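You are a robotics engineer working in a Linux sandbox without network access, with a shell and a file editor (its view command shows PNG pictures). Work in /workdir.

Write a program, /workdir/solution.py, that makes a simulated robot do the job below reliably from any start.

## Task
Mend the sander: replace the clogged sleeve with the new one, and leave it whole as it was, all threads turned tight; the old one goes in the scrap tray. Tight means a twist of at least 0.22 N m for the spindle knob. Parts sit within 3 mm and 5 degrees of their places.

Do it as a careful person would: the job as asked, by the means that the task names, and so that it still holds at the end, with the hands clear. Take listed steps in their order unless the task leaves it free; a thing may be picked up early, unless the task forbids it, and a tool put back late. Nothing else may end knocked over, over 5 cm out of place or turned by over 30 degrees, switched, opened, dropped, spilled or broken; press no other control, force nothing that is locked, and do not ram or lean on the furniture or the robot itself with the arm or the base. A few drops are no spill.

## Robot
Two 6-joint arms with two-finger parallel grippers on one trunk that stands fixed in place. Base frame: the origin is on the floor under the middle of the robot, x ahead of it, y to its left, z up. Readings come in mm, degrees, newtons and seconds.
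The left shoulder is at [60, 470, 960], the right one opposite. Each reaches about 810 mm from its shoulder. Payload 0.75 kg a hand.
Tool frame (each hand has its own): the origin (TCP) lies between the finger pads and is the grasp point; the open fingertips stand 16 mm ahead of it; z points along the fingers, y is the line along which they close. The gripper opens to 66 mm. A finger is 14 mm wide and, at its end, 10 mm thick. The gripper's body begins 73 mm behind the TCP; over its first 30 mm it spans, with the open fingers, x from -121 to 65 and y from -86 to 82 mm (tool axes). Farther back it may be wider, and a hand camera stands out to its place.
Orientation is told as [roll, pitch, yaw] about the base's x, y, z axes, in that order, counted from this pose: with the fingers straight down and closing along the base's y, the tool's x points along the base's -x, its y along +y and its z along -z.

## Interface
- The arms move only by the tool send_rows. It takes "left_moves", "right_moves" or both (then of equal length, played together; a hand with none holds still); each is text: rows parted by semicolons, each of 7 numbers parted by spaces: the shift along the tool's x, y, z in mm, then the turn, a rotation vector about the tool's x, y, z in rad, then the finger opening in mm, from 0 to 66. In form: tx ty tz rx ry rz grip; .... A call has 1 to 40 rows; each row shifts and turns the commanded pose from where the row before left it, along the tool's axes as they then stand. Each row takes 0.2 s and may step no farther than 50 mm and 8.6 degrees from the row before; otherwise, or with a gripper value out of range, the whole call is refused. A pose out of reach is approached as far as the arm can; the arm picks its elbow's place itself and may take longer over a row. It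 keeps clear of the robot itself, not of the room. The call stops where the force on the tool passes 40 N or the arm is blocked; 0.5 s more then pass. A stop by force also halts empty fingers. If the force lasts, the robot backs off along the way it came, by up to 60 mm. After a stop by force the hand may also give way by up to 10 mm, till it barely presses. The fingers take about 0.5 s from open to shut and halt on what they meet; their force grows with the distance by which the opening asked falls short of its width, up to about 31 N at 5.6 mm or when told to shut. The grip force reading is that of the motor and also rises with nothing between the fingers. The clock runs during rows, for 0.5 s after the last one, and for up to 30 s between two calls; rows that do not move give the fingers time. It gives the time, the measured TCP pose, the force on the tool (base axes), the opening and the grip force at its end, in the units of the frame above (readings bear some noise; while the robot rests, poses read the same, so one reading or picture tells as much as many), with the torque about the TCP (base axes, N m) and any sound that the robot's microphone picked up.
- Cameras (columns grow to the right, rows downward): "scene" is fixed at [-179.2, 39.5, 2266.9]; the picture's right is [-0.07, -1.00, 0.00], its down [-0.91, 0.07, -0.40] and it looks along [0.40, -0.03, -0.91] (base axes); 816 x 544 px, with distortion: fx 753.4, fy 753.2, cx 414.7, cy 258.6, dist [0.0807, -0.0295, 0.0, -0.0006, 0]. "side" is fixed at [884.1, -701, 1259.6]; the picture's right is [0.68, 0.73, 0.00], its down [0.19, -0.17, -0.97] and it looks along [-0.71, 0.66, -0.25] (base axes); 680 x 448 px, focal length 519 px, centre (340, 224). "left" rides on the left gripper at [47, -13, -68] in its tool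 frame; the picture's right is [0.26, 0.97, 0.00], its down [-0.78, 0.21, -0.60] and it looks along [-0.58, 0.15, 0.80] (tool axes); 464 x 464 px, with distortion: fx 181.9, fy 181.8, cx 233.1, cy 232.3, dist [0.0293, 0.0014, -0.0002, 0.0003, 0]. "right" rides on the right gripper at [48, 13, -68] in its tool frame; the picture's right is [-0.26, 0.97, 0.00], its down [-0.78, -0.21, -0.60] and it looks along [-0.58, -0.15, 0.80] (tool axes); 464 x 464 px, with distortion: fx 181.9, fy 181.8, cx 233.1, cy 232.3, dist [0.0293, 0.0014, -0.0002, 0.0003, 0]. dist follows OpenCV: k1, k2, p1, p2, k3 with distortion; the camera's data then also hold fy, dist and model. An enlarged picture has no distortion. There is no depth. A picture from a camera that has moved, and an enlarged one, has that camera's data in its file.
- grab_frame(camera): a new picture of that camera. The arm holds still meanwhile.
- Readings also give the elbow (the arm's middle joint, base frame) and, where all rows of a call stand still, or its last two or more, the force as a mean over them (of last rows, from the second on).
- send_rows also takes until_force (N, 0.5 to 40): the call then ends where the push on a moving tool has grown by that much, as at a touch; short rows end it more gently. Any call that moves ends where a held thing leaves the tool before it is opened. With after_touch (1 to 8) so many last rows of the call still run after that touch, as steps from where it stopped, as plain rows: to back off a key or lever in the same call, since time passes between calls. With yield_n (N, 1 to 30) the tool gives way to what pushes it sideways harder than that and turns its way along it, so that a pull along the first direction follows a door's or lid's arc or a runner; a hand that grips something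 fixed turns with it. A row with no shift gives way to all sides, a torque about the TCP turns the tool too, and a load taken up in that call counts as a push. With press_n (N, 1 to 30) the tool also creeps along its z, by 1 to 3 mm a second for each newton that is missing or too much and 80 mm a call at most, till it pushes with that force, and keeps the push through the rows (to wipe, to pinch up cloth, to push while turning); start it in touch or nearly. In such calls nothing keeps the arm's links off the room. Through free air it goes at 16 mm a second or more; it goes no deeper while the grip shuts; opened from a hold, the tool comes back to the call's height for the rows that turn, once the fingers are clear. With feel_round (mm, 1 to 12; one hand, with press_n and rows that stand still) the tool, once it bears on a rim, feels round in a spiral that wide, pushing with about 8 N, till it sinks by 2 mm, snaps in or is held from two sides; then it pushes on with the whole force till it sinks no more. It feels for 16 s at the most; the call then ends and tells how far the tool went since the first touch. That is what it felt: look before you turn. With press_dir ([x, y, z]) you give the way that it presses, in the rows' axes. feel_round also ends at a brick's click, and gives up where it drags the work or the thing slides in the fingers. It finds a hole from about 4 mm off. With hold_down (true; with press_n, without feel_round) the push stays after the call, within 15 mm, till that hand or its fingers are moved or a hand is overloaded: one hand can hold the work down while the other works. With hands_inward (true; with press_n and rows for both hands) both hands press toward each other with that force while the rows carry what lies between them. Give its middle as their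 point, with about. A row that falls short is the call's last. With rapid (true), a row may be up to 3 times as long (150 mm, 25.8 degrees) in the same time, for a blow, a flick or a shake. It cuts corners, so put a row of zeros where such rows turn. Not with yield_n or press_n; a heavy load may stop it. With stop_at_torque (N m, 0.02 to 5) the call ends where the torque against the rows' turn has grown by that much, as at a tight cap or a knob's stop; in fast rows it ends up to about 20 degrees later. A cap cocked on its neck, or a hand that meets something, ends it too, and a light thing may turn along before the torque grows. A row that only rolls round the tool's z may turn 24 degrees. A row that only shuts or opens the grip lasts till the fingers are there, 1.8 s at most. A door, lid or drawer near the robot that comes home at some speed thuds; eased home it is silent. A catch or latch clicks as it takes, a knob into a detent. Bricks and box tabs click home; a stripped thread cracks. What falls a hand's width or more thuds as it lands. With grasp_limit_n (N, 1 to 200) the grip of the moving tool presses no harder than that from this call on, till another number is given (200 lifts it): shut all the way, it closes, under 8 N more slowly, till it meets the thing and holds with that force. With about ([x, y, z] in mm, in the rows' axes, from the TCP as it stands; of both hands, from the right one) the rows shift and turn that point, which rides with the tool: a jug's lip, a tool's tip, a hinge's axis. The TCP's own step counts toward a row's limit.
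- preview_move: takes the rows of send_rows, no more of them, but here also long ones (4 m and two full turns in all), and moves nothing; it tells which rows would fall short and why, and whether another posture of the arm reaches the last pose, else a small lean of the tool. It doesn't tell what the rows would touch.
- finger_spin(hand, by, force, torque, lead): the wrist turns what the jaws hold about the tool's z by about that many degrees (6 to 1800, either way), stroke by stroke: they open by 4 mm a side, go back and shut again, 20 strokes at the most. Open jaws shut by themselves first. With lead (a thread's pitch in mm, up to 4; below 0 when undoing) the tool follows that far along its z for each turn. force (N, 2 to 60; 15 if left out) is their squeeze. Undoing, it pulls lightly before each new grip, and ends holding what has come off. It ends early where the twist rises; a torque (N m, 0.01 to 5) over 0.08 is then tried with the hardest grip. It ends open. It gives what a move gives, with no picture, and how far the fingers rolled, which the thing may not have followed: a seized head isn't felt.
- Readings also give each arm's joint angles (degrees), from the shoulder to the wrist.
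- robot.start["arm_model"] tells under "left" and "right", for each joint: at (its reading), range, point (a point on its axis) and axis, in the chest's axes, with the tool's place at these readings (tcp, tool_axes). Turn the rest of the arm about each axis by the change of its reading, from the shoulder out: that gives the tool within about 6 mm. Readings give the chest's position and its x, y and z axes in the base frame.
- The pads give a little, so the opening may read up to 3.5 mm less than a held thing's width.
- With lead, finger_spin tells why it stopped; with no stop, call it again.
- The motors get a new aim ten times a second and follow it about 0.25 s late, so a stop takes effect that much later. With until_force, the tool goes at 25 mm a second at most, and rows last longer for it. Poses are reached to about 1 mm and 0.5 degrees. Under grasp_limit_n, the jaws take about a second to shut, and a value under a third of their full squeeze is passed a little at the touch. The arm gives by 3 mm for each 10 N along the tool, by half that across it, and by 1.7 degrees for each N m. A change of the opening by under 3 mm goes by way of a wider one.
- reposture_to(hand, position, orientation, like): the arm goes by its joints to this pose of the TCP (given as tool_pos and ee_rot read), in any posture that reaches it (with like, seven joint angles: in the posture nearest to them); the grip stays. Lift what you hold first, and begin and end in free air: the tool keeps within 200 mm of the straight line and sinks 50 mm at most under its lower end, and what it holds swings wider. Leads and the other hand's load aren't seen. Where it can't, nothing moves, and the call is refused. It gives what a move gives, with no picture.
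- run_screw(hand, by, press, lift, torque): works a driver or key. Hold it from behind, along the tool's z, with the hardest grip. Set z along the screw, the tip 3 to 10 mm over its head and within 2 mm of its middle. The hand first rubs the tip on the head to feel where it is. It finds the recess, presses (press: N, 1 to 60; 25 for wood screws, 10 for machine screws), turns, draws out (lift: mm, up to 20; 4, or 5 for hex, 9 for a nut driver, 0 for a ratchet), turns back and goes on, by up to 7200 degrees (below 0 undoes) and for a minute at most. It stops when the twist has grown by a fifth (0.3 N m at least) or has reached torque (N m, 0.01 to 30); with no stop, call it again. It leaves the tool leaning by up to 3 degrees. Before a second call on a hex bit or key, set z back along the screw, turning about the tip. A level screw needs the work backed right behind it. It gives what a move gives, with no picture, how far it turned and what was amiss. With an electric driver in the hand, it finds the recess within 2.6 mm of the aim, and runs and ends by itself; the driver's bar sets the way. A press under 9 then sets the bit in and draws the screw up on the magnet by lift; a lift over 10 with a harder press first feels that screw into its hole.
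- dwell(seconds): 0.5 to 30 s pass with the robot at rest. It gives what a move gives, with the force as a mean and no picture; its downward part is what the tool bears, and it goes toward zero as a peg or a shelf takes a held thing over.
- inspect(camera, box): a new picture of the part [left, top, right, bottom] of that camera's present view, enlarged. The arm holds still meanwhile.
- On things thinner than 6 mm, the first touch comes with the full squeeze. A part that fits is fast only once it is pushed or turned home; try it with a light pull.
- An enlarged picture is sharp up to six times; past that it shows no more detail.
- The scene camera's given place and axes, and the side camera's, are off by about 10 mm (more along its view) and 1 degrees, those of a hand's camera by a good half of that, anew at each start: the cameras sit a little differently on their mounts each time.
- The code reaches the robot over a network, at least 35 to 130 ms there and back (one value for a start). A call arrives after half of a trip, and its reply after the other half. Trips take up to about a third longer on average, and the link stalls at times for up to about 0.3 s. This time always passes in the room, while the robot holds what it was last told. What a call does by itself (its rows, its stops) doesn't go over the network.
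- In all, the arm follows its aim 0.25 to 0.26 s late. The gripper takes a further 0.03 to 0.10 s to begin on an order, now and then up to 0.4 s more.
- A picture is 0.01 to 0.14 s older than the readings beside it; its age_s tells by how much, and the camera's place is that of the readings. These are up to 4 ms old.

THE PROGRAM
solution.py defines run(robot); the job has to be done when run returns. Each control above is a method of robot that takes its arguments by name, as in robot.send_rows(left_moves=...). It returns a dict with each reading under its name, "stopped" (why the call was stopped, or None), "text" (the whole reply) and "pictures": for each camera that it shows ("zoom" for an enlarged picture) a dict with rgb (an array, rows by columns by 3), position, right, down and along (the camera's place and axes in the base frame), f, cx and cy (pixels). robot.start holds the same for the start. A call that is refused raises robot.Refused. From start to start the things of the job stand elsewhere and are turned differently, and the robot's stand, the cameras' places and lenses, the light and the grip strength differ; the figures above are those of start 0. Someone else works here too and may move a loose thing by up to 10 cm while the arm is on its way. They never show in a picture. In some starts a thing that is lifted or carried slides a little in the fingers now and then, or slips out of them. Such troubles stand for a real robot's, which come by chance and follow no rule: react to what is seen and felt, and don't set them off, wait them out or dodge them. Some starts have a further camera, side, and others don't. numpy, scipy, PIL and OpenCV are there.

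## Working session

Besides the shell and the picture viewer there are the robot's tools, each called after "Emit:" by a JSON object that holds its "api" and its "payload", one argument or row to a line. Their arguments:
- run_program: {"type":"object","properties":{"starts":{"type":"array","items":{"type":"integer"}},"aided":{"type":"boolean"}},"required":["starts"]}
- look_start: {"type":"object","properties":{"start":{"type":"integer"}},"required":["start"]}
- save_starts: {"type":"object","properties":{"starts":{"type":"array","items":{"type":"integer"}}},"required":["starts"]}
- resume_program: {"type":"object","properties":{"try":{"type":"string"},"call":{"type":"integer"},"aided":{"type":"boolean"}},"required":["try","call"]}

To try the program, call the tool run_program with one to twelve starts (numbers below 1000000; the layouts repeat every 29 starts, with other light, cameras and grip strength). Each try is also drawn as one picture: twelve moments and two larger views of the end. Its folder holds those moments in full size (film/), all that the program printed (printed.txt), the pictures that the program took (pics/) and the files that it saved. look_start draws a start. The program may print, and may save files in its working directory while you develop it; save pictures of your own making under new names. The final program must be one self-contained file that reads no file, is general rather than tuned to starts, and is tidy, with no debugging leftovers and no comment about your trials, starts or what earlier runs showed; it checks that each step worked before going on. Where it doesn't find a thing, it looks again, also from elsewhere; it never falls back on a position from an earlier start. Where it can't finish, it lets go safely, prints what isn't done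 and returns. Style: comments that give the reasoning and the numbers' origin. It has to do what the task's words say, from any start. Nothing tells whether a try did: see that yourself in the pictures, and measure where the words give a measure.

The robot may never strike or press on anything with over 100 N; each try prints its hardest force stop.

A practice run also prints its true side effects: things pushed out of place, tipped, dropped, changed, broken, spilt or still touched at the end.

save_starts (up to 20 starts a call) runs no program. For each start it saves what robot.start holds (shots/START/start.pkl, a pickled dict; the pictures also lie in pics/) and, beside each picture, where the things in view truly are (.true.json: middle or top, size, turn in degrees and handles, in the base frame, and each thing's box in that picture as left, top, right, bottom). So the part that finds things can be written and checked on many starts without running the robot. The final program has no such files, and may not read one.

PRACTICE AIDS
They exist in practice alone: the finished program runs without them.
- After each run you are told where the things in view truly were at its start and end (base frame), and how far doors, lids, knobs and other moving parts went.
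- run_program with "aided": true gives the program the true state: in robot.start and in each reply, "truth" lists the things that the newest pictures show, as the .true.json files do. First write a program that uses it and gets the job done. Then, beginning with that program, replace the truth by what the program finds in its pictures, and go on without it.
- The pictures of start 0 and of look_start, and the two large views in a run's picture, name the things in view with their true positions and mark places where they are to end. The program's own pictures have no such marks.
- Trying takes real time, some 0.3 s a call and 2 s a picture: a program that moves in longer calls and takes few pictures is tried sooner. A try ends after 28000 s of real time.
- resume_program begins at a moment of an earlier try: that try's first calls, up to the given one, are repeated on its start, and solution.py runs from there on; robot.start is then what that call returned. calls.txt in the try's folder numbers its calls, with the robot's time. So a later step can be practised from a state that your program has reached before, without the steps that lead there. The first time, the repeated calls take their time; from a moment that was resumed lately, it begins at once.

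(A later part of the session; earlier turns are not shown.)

```bash
cd /workdir && cat src/c_arm.py
```

```text
# ---------------------------------------------------------------- arms

UPPER_ARM, FOREARM, HAND = np.array([59.55, 0, 300]), 300, 199.7
DOWN = np.diag([-1.0, 1.0, -1.0])
TIP = np.array([FINGER_X, 0, 16])
WIDE = 66
IMPOSSIBLE = 1000
REST = rad([0, -19, 91, 0, 109, 0])
STRAIGHTEST = rad(28)


def forward(joints):
    """The tool's pose, from the shoulder."""
    axes = about_z(joints[0]) @ about_y(joints[1])
    place = axes @ UPPER_ARM
    axes = axes @ about_y(joints[2])
    place = place + FOREARM * axes[:, 2]
    axes = axes @ about_z(joints[3]) @ about_y(joints[4]) @ about_z(joints[5])
    return pose(place + HAND * axes[:, 2], axes)


def inverse(tool):
    """The joints for a tool pose, with the elbow up and the wrist bent down."""
    wrist, upper = tool[:3, 3] - HAND * tool[:3, 2], norm(UPPER_ARM)
    kink = np.arctan2(UPPER_ARM[0], UPPER_ARM[2])
    bend = np.arccos(np.clip((wrist @ wrist - upper ** 2 - FOREARM ** 2) / (2 * upper * FOREARM), -1, 1))
    rise = np.arctan2(norm(wrist[:2]), wrist[2]) - np.arctan2(FOREARM * np.sin(bend), upper + FOREARM * np.cos(bend))
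    m = (about_z(heading(wrist)) @ about_y(rise + bend)).T @ tool[:3, :3]
    return np.array([heading(wrist), rise - kink, bend + kink,
                     np.arctan2(m[1, 2], m[0, 2]), np.arccos(np.clip(m[2, 2], -1, 1)), np.arctan2(m[2, 1], -m[2, 0])])


def hand_axes(towards, tilt):
    """The tool's axes when the fingers lean forward from the vertical by tilt degrees."""
    return about_z(towards) @ about_y(-rad(tilt)) @ DOWN


def hand_pose(tip, axes):
    """The tool with its fingertips at this place."""
    return pose(np.asarray(tip, float) - axes @ TIP, axes)


def upward(tool):
    """The steepest way up that keeps between the fingers."""
    return unit(UP - tool[2, 1] * tool[:3, 1])


def hand_points(opening):
    """Points on the fingers and on the box that holds the gripper's body, in the tool frame."""
    points = []
    for back in np.linspace(0, 89, 12):
        sides = opening / 2 + np.array([0, max(10, 1.1 + 0.47 * back)])
        points.append(lattice(FINGER_X + np.linspace(-7 - 0.36 * back, 7 + 0.18 * back, 4), np.r_[sides, -sides], [16 - back]))
    return np.vstack(points + [lattice(np.linspace(-121, 65, 16), np.linspace(-86, 86, 15), [-73, -103])])


class Camera:
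    def __init__(self, robot, name):
        self.robot, self.name = robot, name
        self.lens = View(robot.start["pictures"][name])

    def look(self, points=None):
        """A picture, enlarged as far as it can be and still hold these points (in the camera's frame)."""
        if points is None:
            return View(self.robot.grab_frame(camera=self.name)["pictures"][self.name])
        size = self.lens.size
        at = np.clip(self.lens.pixels(points), 0, size)
        low, high = at.min(0), at.max(0)
        extent = (size * np.clip(((high - low + 24) / size).max(), 0.24, 1)).astype(int)
        corner = np.clip((low + high - extent) / 2, 0, size - extent).astype(int)
        return View(self.robot.inspect(camera=self.name, box=np.r_[corner, corner + extent].tolist())["pictures"]["zoom"])


class Arm:
    """One arm with its camera. All poses that it takes and gives are in the sander's frame."""

    def __init__(self, robot, hand):
        self.robot, self.hand = robot, hand
        self.side = 1 if hand == "left" else -1
        self.base = pose([60, 470 * self.side, 960])
        self.sander = pose()
        self.zero, self.patch, self.sightings = np.zeros(6), np.zeros(6), []
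        self.opening, self.held, self.grasp, self.up = WIDE, None, None, UP
        self.read(robot.start)
        self.aim = self.joints.copy()
        self.eye = Camera(robot, hand)
        s = self.side
        self.mount = pose([47.55 + FINGER_X / 2, -12.55 * s, -68.5], Rotation.from_matrix(
            [[0.2559 * s, -0.7758, -0.5768], [0.9667, 0.2053 * s, 0.1527 * s], [0, -0.5967, 0.8025]]).as_matrix())

    def read(self, reply):
        a, s = rad(reply[self.hand + "_joint angles"]), -self.side
        self.joints = np.array([s * a[0], a[1], a[3], s * a[4], a[5], s * a[6]])
        self.gap = reply[self.hand + "_finger_gap"]
        self.force = self.sander[:3, :3].T @ reply[self.hand + "_wrist_force"]
        self.twist = float(np.array(reply[self.hand + "_ft_torque"]) @ forward(self.joints)[:3, 2])
        self.stopped = reply.get("stopped")

    # ------------------------------------------------------------ where the hand truly is

    def tool_at(self, joints):
        tool = inv(self.sander) @ self.base @ forward(joints + self.zero)
        return pose(tool[:3, 3] + self.patch[:3], turn(self.patch[3:]) @ tool[:3, :3])

    def joints_for(self, goal):
        tool = pose(goal[:3, 3] - self.patch[:3], turn(-self.patch[3:]) @ goal[:3, :3])
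        return inverse(inv(self.base) @ self.sander @ tool) - self.zero

    @property
    def tool(self):
        return self.tool_at(self.joints)

    @property
    def camera(self):
        return self.tool @ self.mount

    @property
    def footing(self):
        """In the tool frame, what the held part will stand on."""
        return self.grasp @ self.held.shape.footing(self.up)

    @property
    def carried(self):
        """Where the foot of the held part is."""
        return (self.tool @ self.footing)[:3, 3]

    @property
    def shoulder(self):
        return (inv(self.sander) @ self.base)[:3, 3]

    def towards(self, place):
        """The heading from the shoulder to a place."""
        return heading(place - self.shoulder)

    def sighted(self, tool):
        """Takes in where the camera has found the tool to be. The sander's place and the joints' zeros are
        fitted to all sightings; what then remains of the latest one is patched on."""
        def error(joints, seen):
            told = self.tool_at(joints)
            return np.r_[seen[:3, 3] - told[:3, 3], turn_of(seen @ inv(told))]

        def misses(x):
            self.sander, self.zero, self.patch = pose(x[:3], about_z(x[3])), x[4:], np.zeros(6)
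            scale = np.r_[1, 1, 1, rad([0.4] * 3)]
            return np.concatenate([self.zero / rad([1, 2, 2, 3, 3, 2])] + [error(*s) / scale for s in self.sightings])

        # Within 15 degrees of an earlier sighting the model is good to 3 mm; a miss of 7 means the sander has moved.
        apart = [deg(abs(joints - self.joints)[:5].max()) for joints, _ in self.sightings]
        if min(apart, default=90) < 15 and norm(error(self.joints, tool)[:3]) > 7:
            self.sightings = []
        self.sightings = [s for s in self.sightings if abs(s[0] - self.joints).max() > rad(4)] + [(self.joints, tool)]
        x = np.r_[self.sander[:3, 3], turn_of(self.sander)[2], self.zero]
        for robust in (0, 1, 1):
            r = misses(x)
            slopes = np.stack([(misses(x + 1e-5 * dx) - r) / 1e-5 for dx in np.eye(len(x))], 1)
            weight = 1 / np.hypot(1, robust * r / 2)
            x = x - np.linalg.solve(slopes.T @ (weight[:, None] * slopes), slopes.T @ (weight * r))
        misses(x)
        self.patch = error(self.joints, tool)

    def look(self, points=None):
        return self.eye.look(None if points is None else apply(inv(self.camera), points))

    def strain(self, tool):
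        """How badly a pose suits the joints: a stretched elbow, a straight or twisted wrist, a joint near its end."""
        q = deg(self.joints_for(tool))
        if q[2] < deg(STRAIGHTEST) or not 18 < q[4] < 122 or max(abs(q[3]), abs(q[5])) > 165:
            return IMPOSSIBLE
        excess = np.array([45 - q[2], q[1] - 60, 30 - q[4], q[4] - 115, abs(q[5]) - 150])
        return (np.maximum(excess, 0) ** 2).sum() / 25 + (q[3] / 40) ** 2 + (q[5] / 45) ** 2

    def reachable(self, goal):
        """The goal, leaned about the TCP as far as it takes to keep the elbow from stretching."""
        home = self.shoulder - goal[:3, 3]
        axis = unit(np.cross(-goal[:3, 2], home))
        for angle in rad(np.arange(0, 45, 0.5)):
            leaned = pose(goal[:3, 3], turn(axis * angle) @ goal[:3, :3])
            if self.joints_for(leaned)[2] > STRAIGHTEST:
                break
        return leaned

    def way(self, start, goal, shares):
        """Poses along a straight line. They turn as the joints would, so that no joint is led past its end."""
        first, last = self.joints_for(start), self.joints_for(goal)
        return [self.reachable(pose((1 - k) * start[:3, 3] + k * goal[:3, 3], self.tool_at((1 - k) * first + k * last)[:3, :3]))
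                for k in shares]

    # ------------------------------------------------------------ moving

    def send(self, steps, **options):
        for k in range(0, len(steps), 40):
            text = ";".join("%.3f %.3f %.3f %.5f %.5f %.5f %.1f" % (*x, self.opening) for x in steps[k:k + 40])
            self.read(self.robot.send_rows(**{self.hand + "_moves": text}, **options))
            if self.stopped:
                break

    def follow(self, path):
        """Leads the joints along a path, keeping the lag that they now have behind their aim. Sag and
        friction make up a few degrees of it; more than 7 would only wind the arm up against something."""
        lag, steps = np.clip(self.aim - self.joints, -rad(7), rad(7)), []
        for joints in path:
            whole = step_of(inv(forward(self.aim)) @ forward(joints + lag))
            count = int(max(norm(whole[:3]) / 45, deg(norm(whole[3:])) / 8)) + 1
            aims = [forward(aim) for aim in np.linspace(self.aim, joints + lag, count + 1)]
            steps += [step_of(inv(a) @ b) for a, b in zip(aims, aims[1:])]
            self.aim = joints + lag
        self.send(steps)
        if self.stopped:
            self.aim = self.joints + lag
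            raise Mishap("the %s arm was stopped (%s)" % (self.hand, self.stopped))

    def move(self, goal, pace=25):
        """Along a straight line, easing in and out; pace is the mean length of a row."""
        start, goal = self.tool, self.reachable(goal)
        turned = deg(abs(self.joints_for(goal) - self.joints).max())
        count = int(max(norm((goal - start)[:3, 3]) / pace, turned / 5)) + 1
        shares = (1 - np.cos(np.pi * np.arange(1, count + 1) / count)) / 2
        self.follow([self.joints_for(tool) for tool in self.way(start, goal, shares)])

    def miss(self, goal, point=TIP):
        """How far a point of the hand is from its goal: across, in height, and the turn in degrees."""
        off = apply(self.tool, point) - apply(goal, point)
        return np.array([norm(off[:2]), abs(off[2]), deg(norm(turn_of(inv(goal) @ self.tool)))])

    def settle(self, goal, within=(3, 4, 2), point=TIP, tries=8):
        """The joints stick and sag, so each move is followed by others that make up what is missing."""
        goal = self.reachable(goal)
        for _ in range(tries):
            if (self.miss(goal, point) < within).all():
                return True
            self.move(goal)
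        return (self.miss(goal, point) < within).all()

    def grip(self, opening, squeeze=200):
        self.opening = min(opening, WIDE)
        self.send([np.zeros(6)], grasp_limit_n=squeeze)

    def hold(self, part, grasp, up=UP):
        """Notes that a part is in the hand. The closing fingers have pushed it to the middle between them."""
        self.held, self.up, part.mounted = part, up, False
        self.grasp = shifted(grasp, [0, -apply(grasp, UP * WAIST[part.shape])[1], 0])

    def roll(self, degrees, stride=23.5, **options):
        """Turns the last joint alone, clockwise as the hand sees it. Gives the degrees turned."""
        count, before = int(np.ceil(abs(degrees) / stride)), self.joints[5]
        self.send([np.r_[0, 0, 0, 0, 0, rad(degrees) / count]] * count, **options)
        self.aim[5] = self.joints[5] if self.stopped else self.aim[5] + rad(degrees)
        return deg(self.joints[5] - before)
```

```bash
cd /workdir && sed -n 1,380p src/d_job.py
```

```text
# ---------------------------------------------------------------- the job

SEAT = {SLEEVE: 0, WASHER: 77, COLLAR: 86, KNOB: 100}
ENTRY = {SLEEVE: DRUM_TOP, WASHER: STUD_TOP, COLLAR: STUD_TOP, KNOB: STUD_TOP}
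SPOT = {SLEEVE: (-63, -63, 0), WASHER: (-63, 63, 0), COLLAR: (-72, -2, 0), KNOB: (6, 72, 0)}
WAIST = {SLEEVE: 51, WASHER: 4.5, COLLAR: 8, KNOB: 13}
SQUEEZE = {SLEEVE: 10, WASHER: 200, COLLAR: 200, KNOB: 200}
PITCH, THREAD, TWIST = 1.25, 7.4, 0.42
STIFFNESS = 0.7
CLEAR = STUD_TOP + 16
HOVER = 18
FLATTEST = 62
FINE, ROUGH = 6, 18
SPINDLE, TABLE, TRAY = "spindle", "table", "tray"


class Part:
    """A thing and where it was last seen; doubt is how many mm that may be off."""

    def __init__(self, name, shape, mounted=True):
        self.name, self.shape, self.mounted = name, shape, mounted
        self.pose = pose([0, 0, SEAT[shape]]) if mounted else None
        self.doubt, self.lost_at = FINE, None

    @property
    def place(self):
        return self.pose[:3, 3]

    @property
    def middle(self):
        return apply(self.pose, UP * self.shape.height / 2)

    @property
    def heights(self):
        return apply(self.pose, self.shape.hull)[:, 2]

    @property
    def stands(self):
        return lean(self.pose) < 10

    @property
    def over_spindle(self):
        return norm(self.middle[:2]) < 30

    @property
    def opening(self):
        return min(WIDE, 2 * self.shape.radius + 16)

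    def corners(self, margin):
        return apply(self.pose, cage(self.shape.radius + margin, -margin, self.shape.height + margin))


class Job:
    def __init__(self, robot):
        self.left, self.right, self.scene = Arm(robot, "left"), Arm(robot, "right"), Camera(robot, "scene")
        self.old, self.new = Part("clogged sleeve", SLEEVE), Part("new sleeve", SLEEVE, False)
        self.washer, self.collar, self.knob = Part("washer", WASHER), Part("collar", COLLAR), Part("knob", KNOB)
        self.parts = [self.old, self.washer, self.collar, self.knob, self.new]
        self.tray = Part("scrap tray", SCRAP_TRAY, False)
        self.at_work, self.overview, self.twist = self.left, None, 0

    # ------------------------------------------------------------ looking

    def stack(self):
        """The sander with all that is on its spindle, as pieces of one outline."""
        return [(SANDER, pose())] + [(KNOB_BULK, pose([0, 0, part.place[2]])) if part is self.knob else
                                     (part.shape, pose([0, 0, SEAT[part.shape]])) for part in self.parts if part.mounted]

    def things(self, spared):
        """The shapes and poses of the sander and of all else whose place is known."""
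        for arm in (self.left, self.right):
            if arm.held:
                arm.held.pose = arm.tool @ arm.grasp
        return [(SANDER, pose())] * (SANDER not in spared) + [
            (part.shape, part.pose) for part in self.parts + [self.tray] if part not in spared and part.pose is not None]

    def blockers(self, camera, spared):
        """All that may stand in a camera's way, in its frame."""
        fingers = [(Fingers(arm.gap), arm.tool) for arm in (self.left, self.right)]
        return [(shape, inv(camera) @ at) for shape, at in self.things(spared + [self.tray]) + fingers]

    def sight(self, arm, view, closer=None, doubt=None):
        """Finds the hand's true pose from the sander. Doubt is how many degrees it may be off."""
        spared = [SANDER] + [part for part in self.parts if part.mounted]
        outline, expected = Outline(view, self.stack(), self.blockers(arm.camera, spared)), inv(arm.camera)
        spread, fits = np.r_[4, 4, 4, rad([1] * 3)], []
        if doubt is None:
            fits.append(outline.fit(expected, spread, lattice(*[span(6, 1.5)] * 3, [0], [0], [0]), leads=2))
        if not fits or fits[0][1] < 0.8:
            fits.append(find_sander(outline, expected, doubt or 5))
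        if max(fit[1] for fit in fits) < 0.65:  # a sleeve may hide the ring
            fits.append(outline.fit(expected, 3 * spread, lattice(*[span(18, 3)] * 3, [0], [0], rad(span(3, 3))), 3, 6))
        placed, share, count = best_of(fits)
        if share < 0.65 or count < 40:
            return False
        if closer:
            placed = outline.refine(placed, placed, spread, closer=closer)[0]
        arm.sighted(inv(arm.mount @ placed))
        return True

    def glance(self, arm, closer=None):
        """Checks the hand against the sander. From over 200 mm away that would be worse than the arm's model."""
        if norm(arm.tool[:2, 3]) < 200:
            self.sight(arm, arm.look(), closer)

    def locate(self, arm, view, part, expected, shifts, tilts=(0,), yaw=12):
        """A part's pose near the expected one, or None. The search is about the part's top, which shows
        best; it tilts the part about the line between the fingers, the only way a held part can turn."""
        frame = expected @ upright([0, 0, part.shape.height], heading((inv(expected) @ arm.tool)[:3, 1]) - np.pi / 2)
        outline = Outline(view, [(part.shape, inv(frame) @ expected)], self.blockers(arm.camera, [part]))
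        yaw = yaw if part.shape is KNOB else 0
        steps = lattice(*[span(far, 1.5) for far in shifts], [0], rad(tilts), rad(span(yaw, 6)))
        play = 1.5 if lean(expected) < 10 else 4
        spread = np.r_[np.maximum(shifts, 2), rad([play, max(play, *tilts), yaw + 0.01])]
        placed, share, count = outline.fit_closely(inv(arm.camera) @ frame, spread, steps)
        return arm.camera @ placed @ inv(frame) @ expected if share > 0.68 and count >= 20 else None

    def spot(self, arm, view, part):
        """Finds a part that rests near where it is thought to be."""
        expected = upright(part.place, yaw_of(part.pose)) if lean(part.pose) < 4 else part.pose
        for doubt in sorted({part.doubt, ROUGH}):
            found = self.locate(arm, view, part, expected, (doubt, doubt, doubt / 2 if part.stands else doubt), yaw=36)
            if found is not None:
                part.pose, part.doubt = found, FINE
                return True
        return False

    def check_grasp(self, arm, view):
        """Finds how the held part now lies in the fingers, which it may have slid in."""
        part = arm.held
        for shifts, tilts in (((3, 1.5, 3), span(4, 2)), ((9, 3, 9), span(15, 3)), ((15, 0, part.shape.height / 3), span(28, 4))):
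            found = self.locate(arm, view, part, arm.tool @ arm.grasp, shifts, tilts)
            if found is not None:
                part.pose, arm.grasp = found, inv(arm.tool) @ found
                return True
        return False

    def watch(self, arm, part):
        """Looks at the sander and, closer, at a part, and brings the poses of hand and part up to date."""
        if part is arm.held:
            if arm.gap < 2 * part.shape.radius - 8:
                raise Mishap("the %s has left the fingers" % part.name)
            part.pose = arm.tool @ arm.grasp
        close = arm.look(part.corners(part.doubt))
        self.glance(arm, close)
        if not (self.check_grasp(arm, close) if part is arm.held else self.spot(arm, close, part)):
            raise Mishap("the %s is not where it should be" % part.name)

    def survey(self, eye):
        """Looks for the sander from afar. If it is new or has been moved, the arms must take their bearings
        anew, and what stands on the bench has other coordinates from now on."""
        view = eye.look()
        placed = survey_sander(Outline(view, self.stack()))
        if placed is None:
            return False
        sander = view.told @ placed
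        overview = inv(sander) @ self.scene.lens.told
        if self.overview is not None:
            change = overview @ inv(self.overview)
            if norm(change[:2, 3]) < 20 and abs(yaw_of(change)) < rad(10):
                return True
            for part in self.parts + [self.tray]:
                if part.pose is not None and part.middle[2] < -20:
                    part.pose, part.doubt = upright([*change[:2, 3], 0], yaw_of(change)) @ part.pose, ROUGH
        self.overview = overview
        for arm in (self.left, self.right):
            arm.sander, arm.patch, arm.sightings = upright(sander[:3, 3], yaw_of(sander)), np.zeros(6), []
        return True

    def look_around(self):
        """Finds all that the job needs before anything is taken apart. If the arms hide the sander, they swing outward."""
        for outward in (0, 20, 40):
            for arm in (self.left, self.right) if outward else ():
                arm.settle(arm.tool_at(REST + [rad(outward) * arm.side, 0, 0, 0, 0, 0]), (20, 20, 10))
            if any(self.survey(eye) for eye in (self.scene, self.left.eye, self.right.eye)):
                self.find_tray()
                self.search(self.right, self.new)
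                return self.call_up(self.right)  # later on, the clogged sleeve will stand before the ring
        raise Trouble("the sander is nowhere to be seen")

    def take_bearings(self, arm):
        """Brings a hand near the sander for the first time, and lets it learn where it is."""
        towards = arm.towards([0, 0, 0])
        for back, height, tilt in ((90, 180, 18), (150, 190, 22), (120, 210, 28), (50, 175, 24)):
            back += max(0, norm(arm.shoulder[:2]) - 560)
            self.travel(arm, hand_pose(about_z(towards) @ [-back, 0, height], hand_axes(towards, tilt)), (8, 8, 3))
            view = arm.look()
            mount, share = find_fingers(view, arm.gap, arm.mount)
            if share > 0.6:
                arm.mount = mount
                if self.sight(arm, view, doubt=12):
                    return
        raise Trouble("the %s camera does not find the sander" % arm.hand)

    def viewpoints(self, arm, around):
        """Cameras, with their poses, from which to look for something; arms move as the list goes on."""
        if arm.sightings and arm is self.at_work:
            self.glance(arm)
            yield arm.eye, arm.camera
        self.rest(self.at_work)
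        if self.at_work.sightings:
            self.survey(self.scene)
        yield self.scene, self.overview
        for arm in (arm, self.right if arm is self.left else self.left):
            self.call_up(arm)
            for aside in rad([0, 40, -40]):
                towards = arm.towards(around) + aside
                views = [hand_pose(np.r_[around[:2], 150] - back * about_z(towards)[:, 0], hand_axes(towards, 15))
                         for back in (40, 90, 140, 190, 240)]
                self.travel(arm, min(views, key=arm.strain), (10, 10, 5))
                self.glance(arm)
                yield arm.eye, arm.camera

    def guesses(self, part, last, eye, camera):
        """Groups of poses that a lost part may have, each small enough for one enlarged picture:
        back on the spindle, at a red patch if it is a sleeve, or on a tile near its last place."""
        shape, tiles = part.shape, []
        if last is not None and norm(last[:2]) < 100:
            slid = [upright(UP * z, rad(yaw)) for z in np.arange(SEAT[shape], ENTRY[shape] + 1, 3.5)
                    for yaw in range(0, 72 if shape is KNOB else 1, 18)]
            # A sleeve can also hang on the stud, leaning over the drum's edge.
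            cocked = [pose(UP * 104, about_z(rad(towards)) @ about_y(rad(tilt))) @ pose([0.7 * tilt, 0, -32])
                      for tilt in (8, 17, 26) for towards in range(0, 360, 20) if shape is SLEEVE]
            yield slid + cocked
        if shape is SLEEVE:
            wide = eye.look()
            places = [wide.on_plane(camera, blob.mean(0), BENCH + 35)[:2] for blob in wide.blobs(RED)]
            tiles += [place for place in places if 100 < norm(place) < 600][:6]
        if last is not None:
            tiles += list(last[:2] + sorted(lattice(*[span(6 * CELL if eye is self.scene else 3 * CELL, 3 * CELL)] * 2), key=norm))
        for tile in tiles:
            cells = [(*cell, z) for cell in tile + lattice(*[span(CELL, CELL)] * 2) for z in (0, BENCH)
                     if (abs(cell).max() < Table.HALF + 15 if z == 0 else abs(cell).max() > Table.HALF - 20)]
            yield [shifted(rest, cell) for cell in cells for rest in shape.rests]

    def search(self, arm, part):
        """Looks for a part whose place is not known, or no longer is."""
        if part.pose is not None and (part.doubt == FINE or part.lost_at is None):
            part.lost_at = part.middle
        known, last = part.pose, part.lost_at
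        part.pose, part.mounted = None, False
        try:
            for eye, camera in self.viewpoints(arm, arm.shoulder / 3 if last is None else last):
                blockers = self.blockers(camera, [])
                for guesses in self.guesses(part, last, eye, camera):
                    middles = np.array([apply(inv(camera) @ guess, UP * part.shape.height / 2) for guess in guesses])
                    if not eye.lens.sees(middles, [], 0).any():
                        continue
                    reach = CELL / 2 + norm([part.shape.radius, part.shape.height / 2])
                    view = eye.look(np.vstack([middles + [x, y, 0] for x, y in lattice(*[(-reach, reach)] * 2)]))
                    for found in scan(view, camera, part.shape, blockers, guesses):
                        if self.plausible(part, found, view, camera):
                            known, part.doubt = found, ROUGH
                            return
        finally:
            part.pose = known
        raise Trouble("the %s is nowhere to be seen" % part.name)

    def plausible(self, part, found, view, camera):
        """A find must not lie in another part, and where a sleeve's waist shows, it must be red only if new."""
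        middle = apply(found, UP * part.shape.height / 2)
        for other in self.parts:
            if other.pose is not None and norm(other.middle - middle) < (45 if other.shape is part.shape else 10):
                return False
        if part.shape is not SLEEVE:
            return True
        eye = apply(inv(found), camera[:3, 3])
        a, z = lattice(heading(eye) + rad(span(30, 10)), [25, 35, 45]).T
        waist = view.pixels(apply(inv(camera) @ found, rows(SLEEVE.radius * np.cos(a), SLEEVE.radius * np.sin(a), z)))
        if not view.inside(waist).all() or norm(eye[:2]) < SLEEVE.radius + 0.1 * abs(eye[2]):
            return True
        return (sample(view.shows(RED).astype(np.float32), waist).mean() > 0.35) == (part is self.new)

    def find_tray(self):
        for eye, camera in self.viewpoints(self.right, self.right.shoulder / 2):
            self.tray.pose = find_tray(eye.look(), camera)
            if self.tray.pose is not None:
                return
        raise Trouble("the scrap tray is nowhere to be seen")

    # ------------------------------------------------------------ planning

    def room(self, points, spared=(), tips=0):
        """How near these points come to each known thing. The first `tips` may be near table and bench."""
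        upper = points[tips:]
        table = np.hypot(norm(np.maximum(abs(upper[:, :2]) - Table.HALF, 0), axis=1), np.maximum(upper[:, 2], 0)).min()
        return np.array([table, upper[:, 2].min() - BENCH] + [shape.distance(apply(inv(at), points)) for shape, at in self.things(spared)])

    def awkwardness(self, arm, part, tool, place):
        """The cost of holding a part with its foot at a place, the tool in this pose, and of lifting it from there."""
        on_spindle = norm(place[:2]) < 30
        cost = arm.strain(tool) + arm.strain(shifted(tool, UP * (CLEAR - place[2] if on_spindle else HOVER + 20)))
        if cost >= IMPOSSIBLE or on_spindle and part.stands:
            return cost
        points = apply(tool, hand_points(part.opening))
        room = self.room(points, [part], 32 if place[2] > -20 else 0)
        room[1] = points[32:, 2].min() - BENCH
        # Nothing is known of what stands on the bench behind the sander, so the hand had better keep out.
        ahead = arm.sander[0, :3]
        behind = max((points[points[:, 2] < CLEAR] @ ahead).max(initial=0) - max(place @ ahead + 40, 140), 0)
        return cost + (np.maximum(20 - room, 0) ** 2).sum() / 9 + (behind / 25) ** 2 + IMPOSSIBLE * (room.min() < 3)

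    def grips(self, part, tilt):
        """Tool poses all round a part, tilted from its axis by so many degrees. The fingertips pass its waist
        by 7 mm, as far as what it lies on lets them; the star is taken across its flats."""
        waist, floor = apply(part.pose, UP * WAIST[part.shape]), part.heights.min()
        for towards in rad(np.arange(0, 360, 36 if part.shape is KNOB else 10)):
            axes = part.pose[:3, :3] @ hand_axes(towards, tilt)
            if abs(axes[2, 1]) < np.sin(rad(26)) and -axes[2, 2] > np.cos(rad(FLATTEST + 2)):
                tip, up = waist + 7 * axes[:, 2], upward(axes)
                lowest = floor + 1 + 6 * abs(axes[2, 0]) + part.opening / 2 * abs(axes[2, 1])
                if lowest < waist[2] + 2.5:
                    yield hand_pose(tip + up * max(0, lowest - tip[2]) / up[2], axes)

    def stances(self, part, grasp, destination):
        """The directions of a part that may point up where it is put down, each with a cost. A fallen part
        is stood up, on either end if it is round. The hand cannot turn a knob over in one go, but far
        enough for it to topple onto its hub. Failing that, a part is first moved as it lies."""
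        back = -grasp[2, :3]
        axis = UP if part.shape is KNOB or back[2] > 0 else -UP
        angle = deg(np.arccos(back @ axis))
        if angle < FLATTEST + 1:
            yield axis, ((angle - 20) / 10) ** 2
        elif part.shape is KNOB and angle < FLATTEST + 68:
            yield turn(unit(np.cross(back, axis)) * rad(FLATTEST)) @ back, angle
        if not part.stands and norm(part.middle - destination) > 60:
            yield part.pose[2, :3], 0 if destination[2] < -20 else 400

    def carry_pose(self, footing, place, towards):
        """The tool's pose that stands a part, so held, at a place, the hand heading as told."""
        return upright(place, towards + np.pi / 2 - heading(inv(footing)[:3, 1])) @ inv(footing)

    def best_heading(self, arm, part, footing, place):
        """The least cost of holding a part at a place, and the heading that has it."""
        return min((self.awkwardness(arm, part, self.carry_pose(footing, place, towards), place), towards)
                   for towards in arm.towards(place) + rad(np.arange(0, 360, 10)))

    def plan(self, arm, part, destination):
        """The best grip: its cost, the part's pose in the tool frame, and the part's direction that is to point
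        up. The tilt must suit the destination too; steep grips are the surest, leaning ones reach the farthest."""
        foot, plans = np.r_[part.middle[:2], part.heights.min()], [(IMPOSSIBLE, None, None)]
        tilts = np.arange(20, 161, 6)
        for tilt in tilts if part.stands else np.r_[tilts, -tilts]:
            grips = [(self.awkwardness(arm, part, grip, foot) + (grip[2, 1] / 0.2) ** 2, grip) for grip in self.grips(part, tilt)]
            cost, grip = min(grips, key=lambda grip: grip[0], default=(IMPOSSIBLE, None))
            if cost < IMPOSSIBLE:
                grasp = inv(grip) @ part.pose
                for up, extra in self.stances(part, grasp, destination):
                    later = self.best_heading(arm, part, grasp @ part.shape.footing(up), destination)[0]
                    plans.append((cost + extra + later, grasp, up))
        return min(plans, key=lambda plan: plan[0])

    # ------------------------------------------------------------ moving about

    def travel(self, arm, goal, within=(3, 4, 2)):
        """Goes up, across and down, no higher than it takes to pass everything by 14 mm."""
        start, body = arm.tool, hand_points(arm.opening or arm.gap)
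        if arm.held:
            body = np.vstack([body, apply(arm.grasp, arm.held.shape.hull)])
        if (arm.miss(goal)[[0, 2]] > [12, 8]).any():
            lows = [apply(end, body)[:, 2].min() for end in (start, goal)]
            shares = np.linspace(0, 1, int(arm.miss(goal) @ [1 / 12, 0, 1 / 8]) + 4)
            for height in np.arange(min(*lows, CLEAR), CLEAR + 90, 8):
                first, last = [arm.reachable(shifted(end, UP * max(0, height - low))) for end, low in zip((start, goal), lows)]
                if all(self.room(apply(tool, body), [arm.held]).min() > 14 for tool in arm.way(first, last, shares)):
                    break
            if first[2, 3] > start[2, 3] + 3:
                arm.settle(first, (6, 4, 4))
            arm.settle(last, (6, 6, 4))
        if not arm.settle(goal, within) and (arm.miss(arm.reachable(goal)) > [15, 15, 8]).any():
            raise Mishap("the %s arm does not get where it is sent" % arm.hand)

    def rest(self, arm):
        if abs(arm.joints - REST).max() > rad(10):
            self.travel(arm, arm.tool_at(REST), (20, 20, 10))

    def call_up(self, arm):
        """Makes an arm ready for work at the sander; there is room there for one only."""
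```

```bash
cd /workdir && sed -n 380,740p src/d_job.py; cat src/e_run.py
```

```text
        """Makes an arm ready for work at the sander; there is room there for one only."""
        self.rest(self.right if arm is self.left else self.left)
        self.at_work = arm
        if not arm.sightings:
            self.take_bearings(arm)

    def rise(self, arm, start, by, up=UP):
        """Up from a pose, in stretches short enough to make up for the joints' drift."""
        for _ in range(int(by / 15) + 8):
            done = (arm.tool - start)[:3, 3] @ up
            if done > by - 4:
                return
            arm.move(shifted(start, up * min(by, done + (10 if done < 8 else 22))), pace=8)
            if arm.force[2] < -20:
                break
        raise Mishap("the %s arm cannot lift" % arm.hand)

    def lower(self, arm, height, towards, over=None, stride=4.0, push=7):
        """Lowers the held part, over a place or else as the spindle guides it, to a height or till it is
        borne with `push` newtons, which are then taken off again. Gives the height reached."""
        free, lag = min(arm.force[2], 3), 0
        while arm.force[2] - free < push and lag < 15 + push / STIFFNESS and arm.carried[2] > height + 0.7:
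            before = arm.carried
            by = min(stride, before[2] - height + 1)
            aside = before[:2] + 0.4 * (arm.force - np.clip(arm.force, -2.5, 2.5))[:2] if over is None else over[:2]
            arm.move(self.carry_pose(arm.footing, [*aside, before[2] - by], towards))
            lag = max(0, lag + by - (before - arm.carried)[2])
        reached, load = arm.carried[2], arm.force[2] - free
        if load > 5:
            arm.move(shifted(arm.tool, UP * min(lag, (load - 2) / STIFFNESS)))
        return reached

    # ------------------------------------------------------------ picking and placing

    def headroom(self, part, tool):
        """How far the fingertips must rise from this pose to be over the part."""
        return max(part.heights.max() - apply(tool, TIP)[2], 0) / upward(tool)[2]

    def pick(self, arm, part, destination):
        for height, within in ((22, (3, 4, 2)), (12, (5, 10, 3))):
            cost, grasp, up = self.plan(arm, part, destination)
            if cost >= IMPOSSIBLE:
                raise Mishap("the %s cannot be reached" % part.name)
            goal = part.pose @ inv(grasp)
            back, above = upward(goal), self.headroom(part, goal)
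            self.travel(arm, shifted(goal, back * (above + height)), within)
            if height > 12:
                if abs(arm.opening - part.opening) > 3:
                    arm.grip(part.opening)
                self.watch(arm, part)
        arm.settle(shifted(goal, back * (above + 4)), (1.5, 3, 1.5))
        self.watch(arm, part)
        goal = part.pose @ inv(grasp)
        arm.settle(shifted(goal, back * 4), (1.5, 2.5, 1.5))
        arm.settle(goal, (1.2, 4 if part.shape is SLEEVE else 1.3, 1.5))
        arm.grip(0, SQUEEZE[part.shape])
        if not -5 < arm.gap - 2 * part.shape.radius < 1:
            raise Mishap("the fingers did not close on the %s" % part.name)
        arm.hold(part, inv(arm.tool) @ part.pose, up)
        self.rise(arm, arm.tool, CLEAR - part.heights.min() if part.over_spindle else HOVER + 2)
        self.watch(arm, part)

    def release(self, arm):
        """Lets go, centres the fingers again, since they spring aside when freed, and draws them off."""
        part, start = arm.held, arm.tool
        part.pose = start @ arm.grasp
        if part.shape is not KNOB and part.pose[2, 2] < -0.9:
            part.pose = part.pose @ part.shape.footing(-UP)
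        arm.grip(part.opening)
        arm.held = arm.grasp = None
        arm.settle(shifted(start, UP * 2), (2.5, 8, 3), tries=3)
        self.rise(arm, start, self.headroom(part, start) + 20, upward(start))

    def hover(self, arm, place, height):
        """Brings the held part over a place and checks the grasp. Gives the hand's heading."""
        cost, towards = self.best_heading(arm, arm.held, arm.footing, place)
        self.travel(arm, self.carry_pose(arm.footing, place + UP * height, towards))
        self.watch(arm, arm.held)
        return towards

    def put_down(self, arm, place, doubt):
        """Stands the held part on a surface whose height is known to within doubt."""
        part = arm.held
        towards = self.hover(arm, place, doubt + HOVER)
        arm.settle(self.carry_pose(arm.footing, place + UP * (doubt + 6), towards), (2, 3, 1.5))
        for push, slack in ((7, 1.5), (12, 6)):
            if self.lower(arm, place[2] - doubt, towards, place, push=push) < place[2] + doubt + slack:
                self.release(arm)
                return self.watch(arm, part)
        raise Mishap("the %s found no footing" % part.name)

    def scrap(self, arm):
        """Far from the sander the arm may be centimetres off, and someone may have moved the tray,
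        so the hand's own camera has the last word on where its middle is."""
        tray = self.tray
        for _ in range(4):
            self.hover(arm, tray.place, TRAY_HEIGHT + 30)
            tray.pose = fit_tray(arm.look(), arm.camera, self.blockers(arm.camera, []), tray.place)
            if tray.pose is None:
                break
            if norm((tray.place - arm.carried)[:2]) < 15:
                return self.put_down(arm, tray.place, 16)
        raise Mishap("the scrap tray is not under the hand")

    def feel_in(self, arm, entry, towards):
        """Steers the held part's bore onto the spindle. Where it lands on the end instead, it is slid
        about with a light push: first to where the pictures put the middle, then in a spiral round that."""
        free = min(arm.force[2], 3)
        for k in range(24):
            height, load = arm.carried[2], arm.force[2] - free
            if height < entry - 3.5:
                return True
            if k % 4 == 3:
                self.watch(arm, arm.held)
            aside = about_z(1.1 * k) @ [np.clip((k - 9) / 8, 0, 1.5), 0, 0]
            arm.move(self.carry_pose(arm.footing, aside + UP * (arm.carried[2] - np.clip((6 - load) / 1.5, -3, 2.5)), towards))
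        return False

    def thread_on(self, arm):
        """Lowers the held part over the stud or the drum, down to its seat."""
        part = arm.held
        entry, seat = ENTRY[part.shape], SEAT[part.shape] + (THREAD if part.shape is KNOB else 0)
        towards = self.best_heading(arm, part, arm.footing, UP * seat)[1]
        self.travel(arm, self.carry_pose(arm.footing, CLEAR * UP, towards))
        for height, within in ((entry + 11, (1.5, 3, 1)), (entry + 5, (0.8, 2, 1))):
            self.watch(arm, part)
            arm.settle(self.carry_pose(arm.footing, height * UP, towards), within, arm.footing[:3, 3])
        self.watch(arm, part)
        if not self.feel_in(arm, entry, towards):
            raise Mishap("the %s does not go on" % part.name)
        for push in (7, 11, 15):
            self.lower(arm, seat, towards, stride=8 if part.shape is SLEEVE else 5, push=push)
            self.watch(arm, part)
            if part.place[2] < seat + 1.5:
                self.release(arm)
                part.pose = upright([0, 0, seat], yaw_of(part.pose))
                return self.watch(arm, part)
        raise Mishap("the %s does not go down" % part.name)

    def whereabouts(self, part):
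        """Which of the three kinds of place the part is at, if any."""
        if part is self.at_work.held or part.pose is None:
            return None
        if part.stands and norm(part.place[:2]) < 3 and part.place[2] < SEAT[part.shape] + 2.5 + THREAD * (part.shape is KNOB):
            return SPINDLE
        if self.tray.pose is not None and part.heights.min() < BENCH + 24:
            if abs(apply(inv(self.tray.pose), part.middle)[:2]).max() < TRAY_WIDTH / 2 - 15:
                return TRAY
        return TABLE if part.stands and norm(part.place - SPOT[part.shape]) < 12 else None

    def next_stop(self, arm, part, goal):
        """The left arm serves the spindle and the right one the tray; all else goes by way of the table.
        The right arm reaches only the sleeves' spot there, which is free while a small part is under way."""
        if arm is self.right:
            return self.tray.place if goal is TRAY else np.array(SPOT[SLEEVE], float)
        return UP * SEAT[part.shape] if goal is SPINDLE and part.stands else np.array(SPOT[part.shape], float)

    def fetch(self, part, goal):
        """Picks a part up, with the arm on its side of the bench or the one that serves its goal, if that can."""
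        if part is self.knob and part.mounted:
            self.unscrew()
        right_first = part.middle[1] < 0 if part.middle[2] < -20 else goal is TRAY and not part.over_spindle
        for arm in (self.right, self.left) if right_first else (self.left, self.right):
            destination = self.next_stop(arm, part, goal)
            if self.plan(arm, part, destination)[0] < IMPOSSIBLE:
                self.call_up(arm)
                return self.pick(arm, part, destination)
        raise Trouble("neither arm can take the %s" % part.name)

    def carry(self, part, goal):
        """Takes a part one leg of its way."""
        if goal is TRAY and self.tray.pose is None:
            self.find_tray()
        if part is not self.at_work.held:
            self.fetch(part, goal)
        arm = self.at_work
        destination, usual = self.next_stop(arm, part, goal), arm.up[2] > 0.99 and arm.footing[0, 2] < -0.15
        if destination[2] < -20:
            self.scrap(arm)
        elif norm(destination[:2]) > 0:
            self.put_down(arm, destination, 1 if usual else 8)
        elif usual and self.best_heading(arm, part, arm.footing, destination)[0] < IMPOSSIBLE:
            self.thread_on(arm)
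        else:
            self.put_down(arm, np.array(SPOT[part.shape], float), 8)

    def let_go(self, arm):
        """Sets the held part down by touch alone: down the spindle if it is on it, else on the table."""
        part = arm.held
        part.pose = arm.tool @ arm.grasp
        if part.over_spindle and part.place[2] < ENTRY[part.shape] - 3:
            self.lower(arm, SEAT[part.shape], heading(arm.tool[:3, 1]) - np.pi / 2)
        else:
            place = self.next_stop(arm, part, TABLE)
            towards = self.best_heading(arm, part, arm.footing, place)[1]
            self.rise(arm, arm.tool, 40)
            self.travel(arm, self.carry_pose(arm.footing, place + 40 * UP, towards))
            self.lower(arm, -10, towards, place)
        self.release(arm)

    def draw_back(self, arm):
        """Lets go of what is held, and takes the hand up to where it is clear of everything."""
        if arm.held:
            self.let_go(arm)
        elif arm.opening == 0 and arm.gap > 1.5:
            arm.grip(arm.gap + 18)
        self.rise(arm, arm.tool, np.clip(CLEAR + 20 - apply(arm.tool, TIP)[2], 10, 110), upward(arm.tool))
        arm.grip(WIDE)

    def recover(self, part):
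        """After a mishap: draws back, and finds out whether the part is still held or where it is."""
        arm = self.at_work
        if arm.held:
            arm.grip(0, SQUEEZE[part.shape])
            part.pose = arm.tool @ arm.grasp
            if arm.gap < 2 * part.shape.radius - 8:
                arm.held = arm.grasp = None
            elif not part.over_spindle or part.place[2] > ENTRY[part.shape] - 3:
                self.rise(arm, arm.tool, 20)
                if self.check_grasp(arm, arm.look(part.corners(20))):
                    return
        self.draw_back(arm)
        self.search(arm, part)

    def persist(self, part, act, done):
        """Repeats an act on a part till it is seen to be done, taking stock after each mishap."""
        upset = False
        for _ in range(10):
            try:
                if upset:
                    self.recover(part)
                upset, part.mounted = False, self.whereabouts(part) is SPINDLE
                if done():
                    return
                act()
            except Mishap as mishap:
                print("Trying again:", mishap)
                upset = True
        raise Trouble("too many mishaps with the %s" % part.name)

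    def bring(self, part, goal):
        self.persist(part, lambda: self.carry(part, goal), lambda: self.whereabouts(part) is goal)

    # ------------------------------------------------------------ the knob

    def knob_pose(self, roll):
        """The tool over the knob, as upright as the arm reaches, with the TCP in the star's middle."""
        arm, place = self.left, UP * (self.knob.place[2] + 12)
        return arm.reachable(pose(place, hand_axes(arm.towards(place), 0))) @ upright([0, 0, 0], rad(roll))

    def reach_for_knob(self):
        arm, knob = self.left, self.knob
        self.call_up(arm)
        towards = arm.towards([0, 0, 0])
        self.travel(arm, hand_pose(UP * (knob.place[2] + 42), hand_axes(towards, 18)))
        arm.grip(56)
        self.watch(arm, knob)
        arm.settle(hand_pose(UP * (knob.place[2] + 18), hand_axes(towards, 12)), (2, 3, 2))
        self.watch(arm, knob)
        arm.settle(self.knob_pose(0), (1.5, 3, 1.5))
        self.watch(arm, knob)

    def take_knob(self, roll):
        """Rolls the open hand to about this angle, so that the fingers meet the star's least width, and grips."""
        arm = self.left
        roll += (deg(arm.towards([0, 0, 0]) - yaw_of(self.knob.pose)) - roll + 18) % 36 - 18
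        arm.roll(deg(arm.joints_for(self.knob_pose(roll))[5] - arm.joints[5]))
        arm.settle(self.knob_pose(roll), (1.5, 3, 2), np.zeros(3), 4)
        arm.grip(0, SQUEEZE[KNOB])
        if not 33 < arm.gap < 41:
            raise Mishap("the fingers did not close on the knob")

    def stroke(self, degrees, **options):
        turned = self.left.roll(degrees, **options)
        self.knob.pose = upright(self.knob.place + UP * -PITCH * turned / 360, yaw_of(self.knob.pose) - rad(turned))

    def turn_knob(self, degrees, **options):
        """One stroke. Near the thread's end the hand bears down with 3 to 4 N, so that the thread takes, and so
        that a loose knob stays on the stud. If it rises with the hand all the same, the fingers must not open."""
        arm, knob, loose = self.left, self.knob, SEAT[KNOB] + THREAD
        self.take_knob(-degrees / 2)
        grasp = inv(arm.tool) @ knob.pose
        if knob.place[2] > loose - 1.5:
            arm.move(shifted(arm.tool, -5 * UP))
        self.stroke(degrees, **options)
        if (arm.tool @ grasp)[2, 3] > loose + 2.5:
            arm.hold(knob, grasp)
            raise Mishap("the knob has come away with the hand")

    def free_knob(self):
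        """Opens the fingers and measures the knob's height over its seat."""
        self.left.grip(54)
        self.watch(self.left, self.knob)
        return self.knob.place[2] - SEAT[KNOB]

    def leave_knob(self):
        arm = self.left
        arm.roll(-deg(arm.joints[5]))
        arm.settle(hand_pose(UP * (self.knob.place[2] + 36), hand_axes(arm.towards([0, 0, 0]), 18)))

    def unscrew(self):
        """Turns the knob back till a stroke no longer raises it by its full 1 mm: it then lies loose on the stud."""
        self.reach_for_knob()
        height = self.knob.place[2] - SEAT[KNOB]
        for _ in range(16):
            self.turn_knob(-288)
            before, height = height, self.free_knob()
            if height - before < 0.8 and height > THREAD - 0.3:
                return self.leave_knob()
        raise Trouble("the knob does not come loose")

    def wrench(self, drag):
        """Turns the seated knob on in small steps. Gives the twist reached, less the wrist's own drag."""
        arm = self.left
        for _ in range(30):
            self.stroke(2)
            if -arm.twist - drag > TWIST or arm.joints[5] > rad(168):
                break
        return -arm.twist - drag

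    def screw_down(self):
        arm = self.left
        self.bring(self.knob, SPINDLE)
        self.reach_for_knob()
        height, drags, twist = self.knob.place[2] - SEAT[KNOB], [0.05], 0
        for _ in range(16):
            self.turn_knob(280, stride=18 if height > 1.8 else 6, stop_at_torque=0.25 if height > 1.8 else 0.15)
            if arm.stopped:
                twist = self.wrench(np.median(drags))
            else:
                drags.append(-arm.twist)
            height = self.free_knob()
            if twist > TWIST:
                break
        self.leave_knob()
        if twist < TWIST or height > 1.2:
            raise Trouble("the knob stands %.1f mm over its seat with a twist of %.2f N m" % (height, twist))
        self.twist = twist

    def tighten(self):
        self.persist(self.knob, self.screw_down, lambda: self.twist >= TWIST)

    def withdraw(self):
        """Ends with empty hands, both back at rest."""
        arm = self.at_work
        for _ in range(3):
            try:
                if arm.sightings and abs(arm.joints - REST).max() > rad(10):
                    self.draw_back(arm)
                return self.rest(arm)
            except Mishap as mishap:
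                print("While withdrawing:", mishap)
        print("Not done: taking the %s hand clear" % arm.hand)


def run(robot):
    job = Job(robot)
    steps = [("finding sander, tray and new sleeve", job.look_around),
             ("taking the knob off", job.bring, job.knob, TABLE),
             ("taking the collar off", job.bring, job.collar, TABLE),
             ("taking the washer off", job.bring, job.washer, TABLE),
             ("putting the clogged sleeve in the scrap tray", job.bring, job.old, TRAY),
             ("putting the new sleeve on", job.bring, job.new, SPINDLE),
             ("putting the washer back", job.bring, job.washer, SPINDLE),
             ("putting the collar back", job.bring, job.collar, SPINDLE),
             ("screwing the knob on tight", job.tighten)]
    try:
        while steps:
            _, act, *arguments = steps[0]
            act(*arguments)
            del steps[0]
        print("The sander is mended; its knob took a twist of %.2f N m." % job.twist)
    except (Trouble, robot.Refused) as trouble:
        print("Stopped: %s. Not done: %s." % (trouble, "; ".join(step[0] for step in steps)))
    job.withdraw()
```

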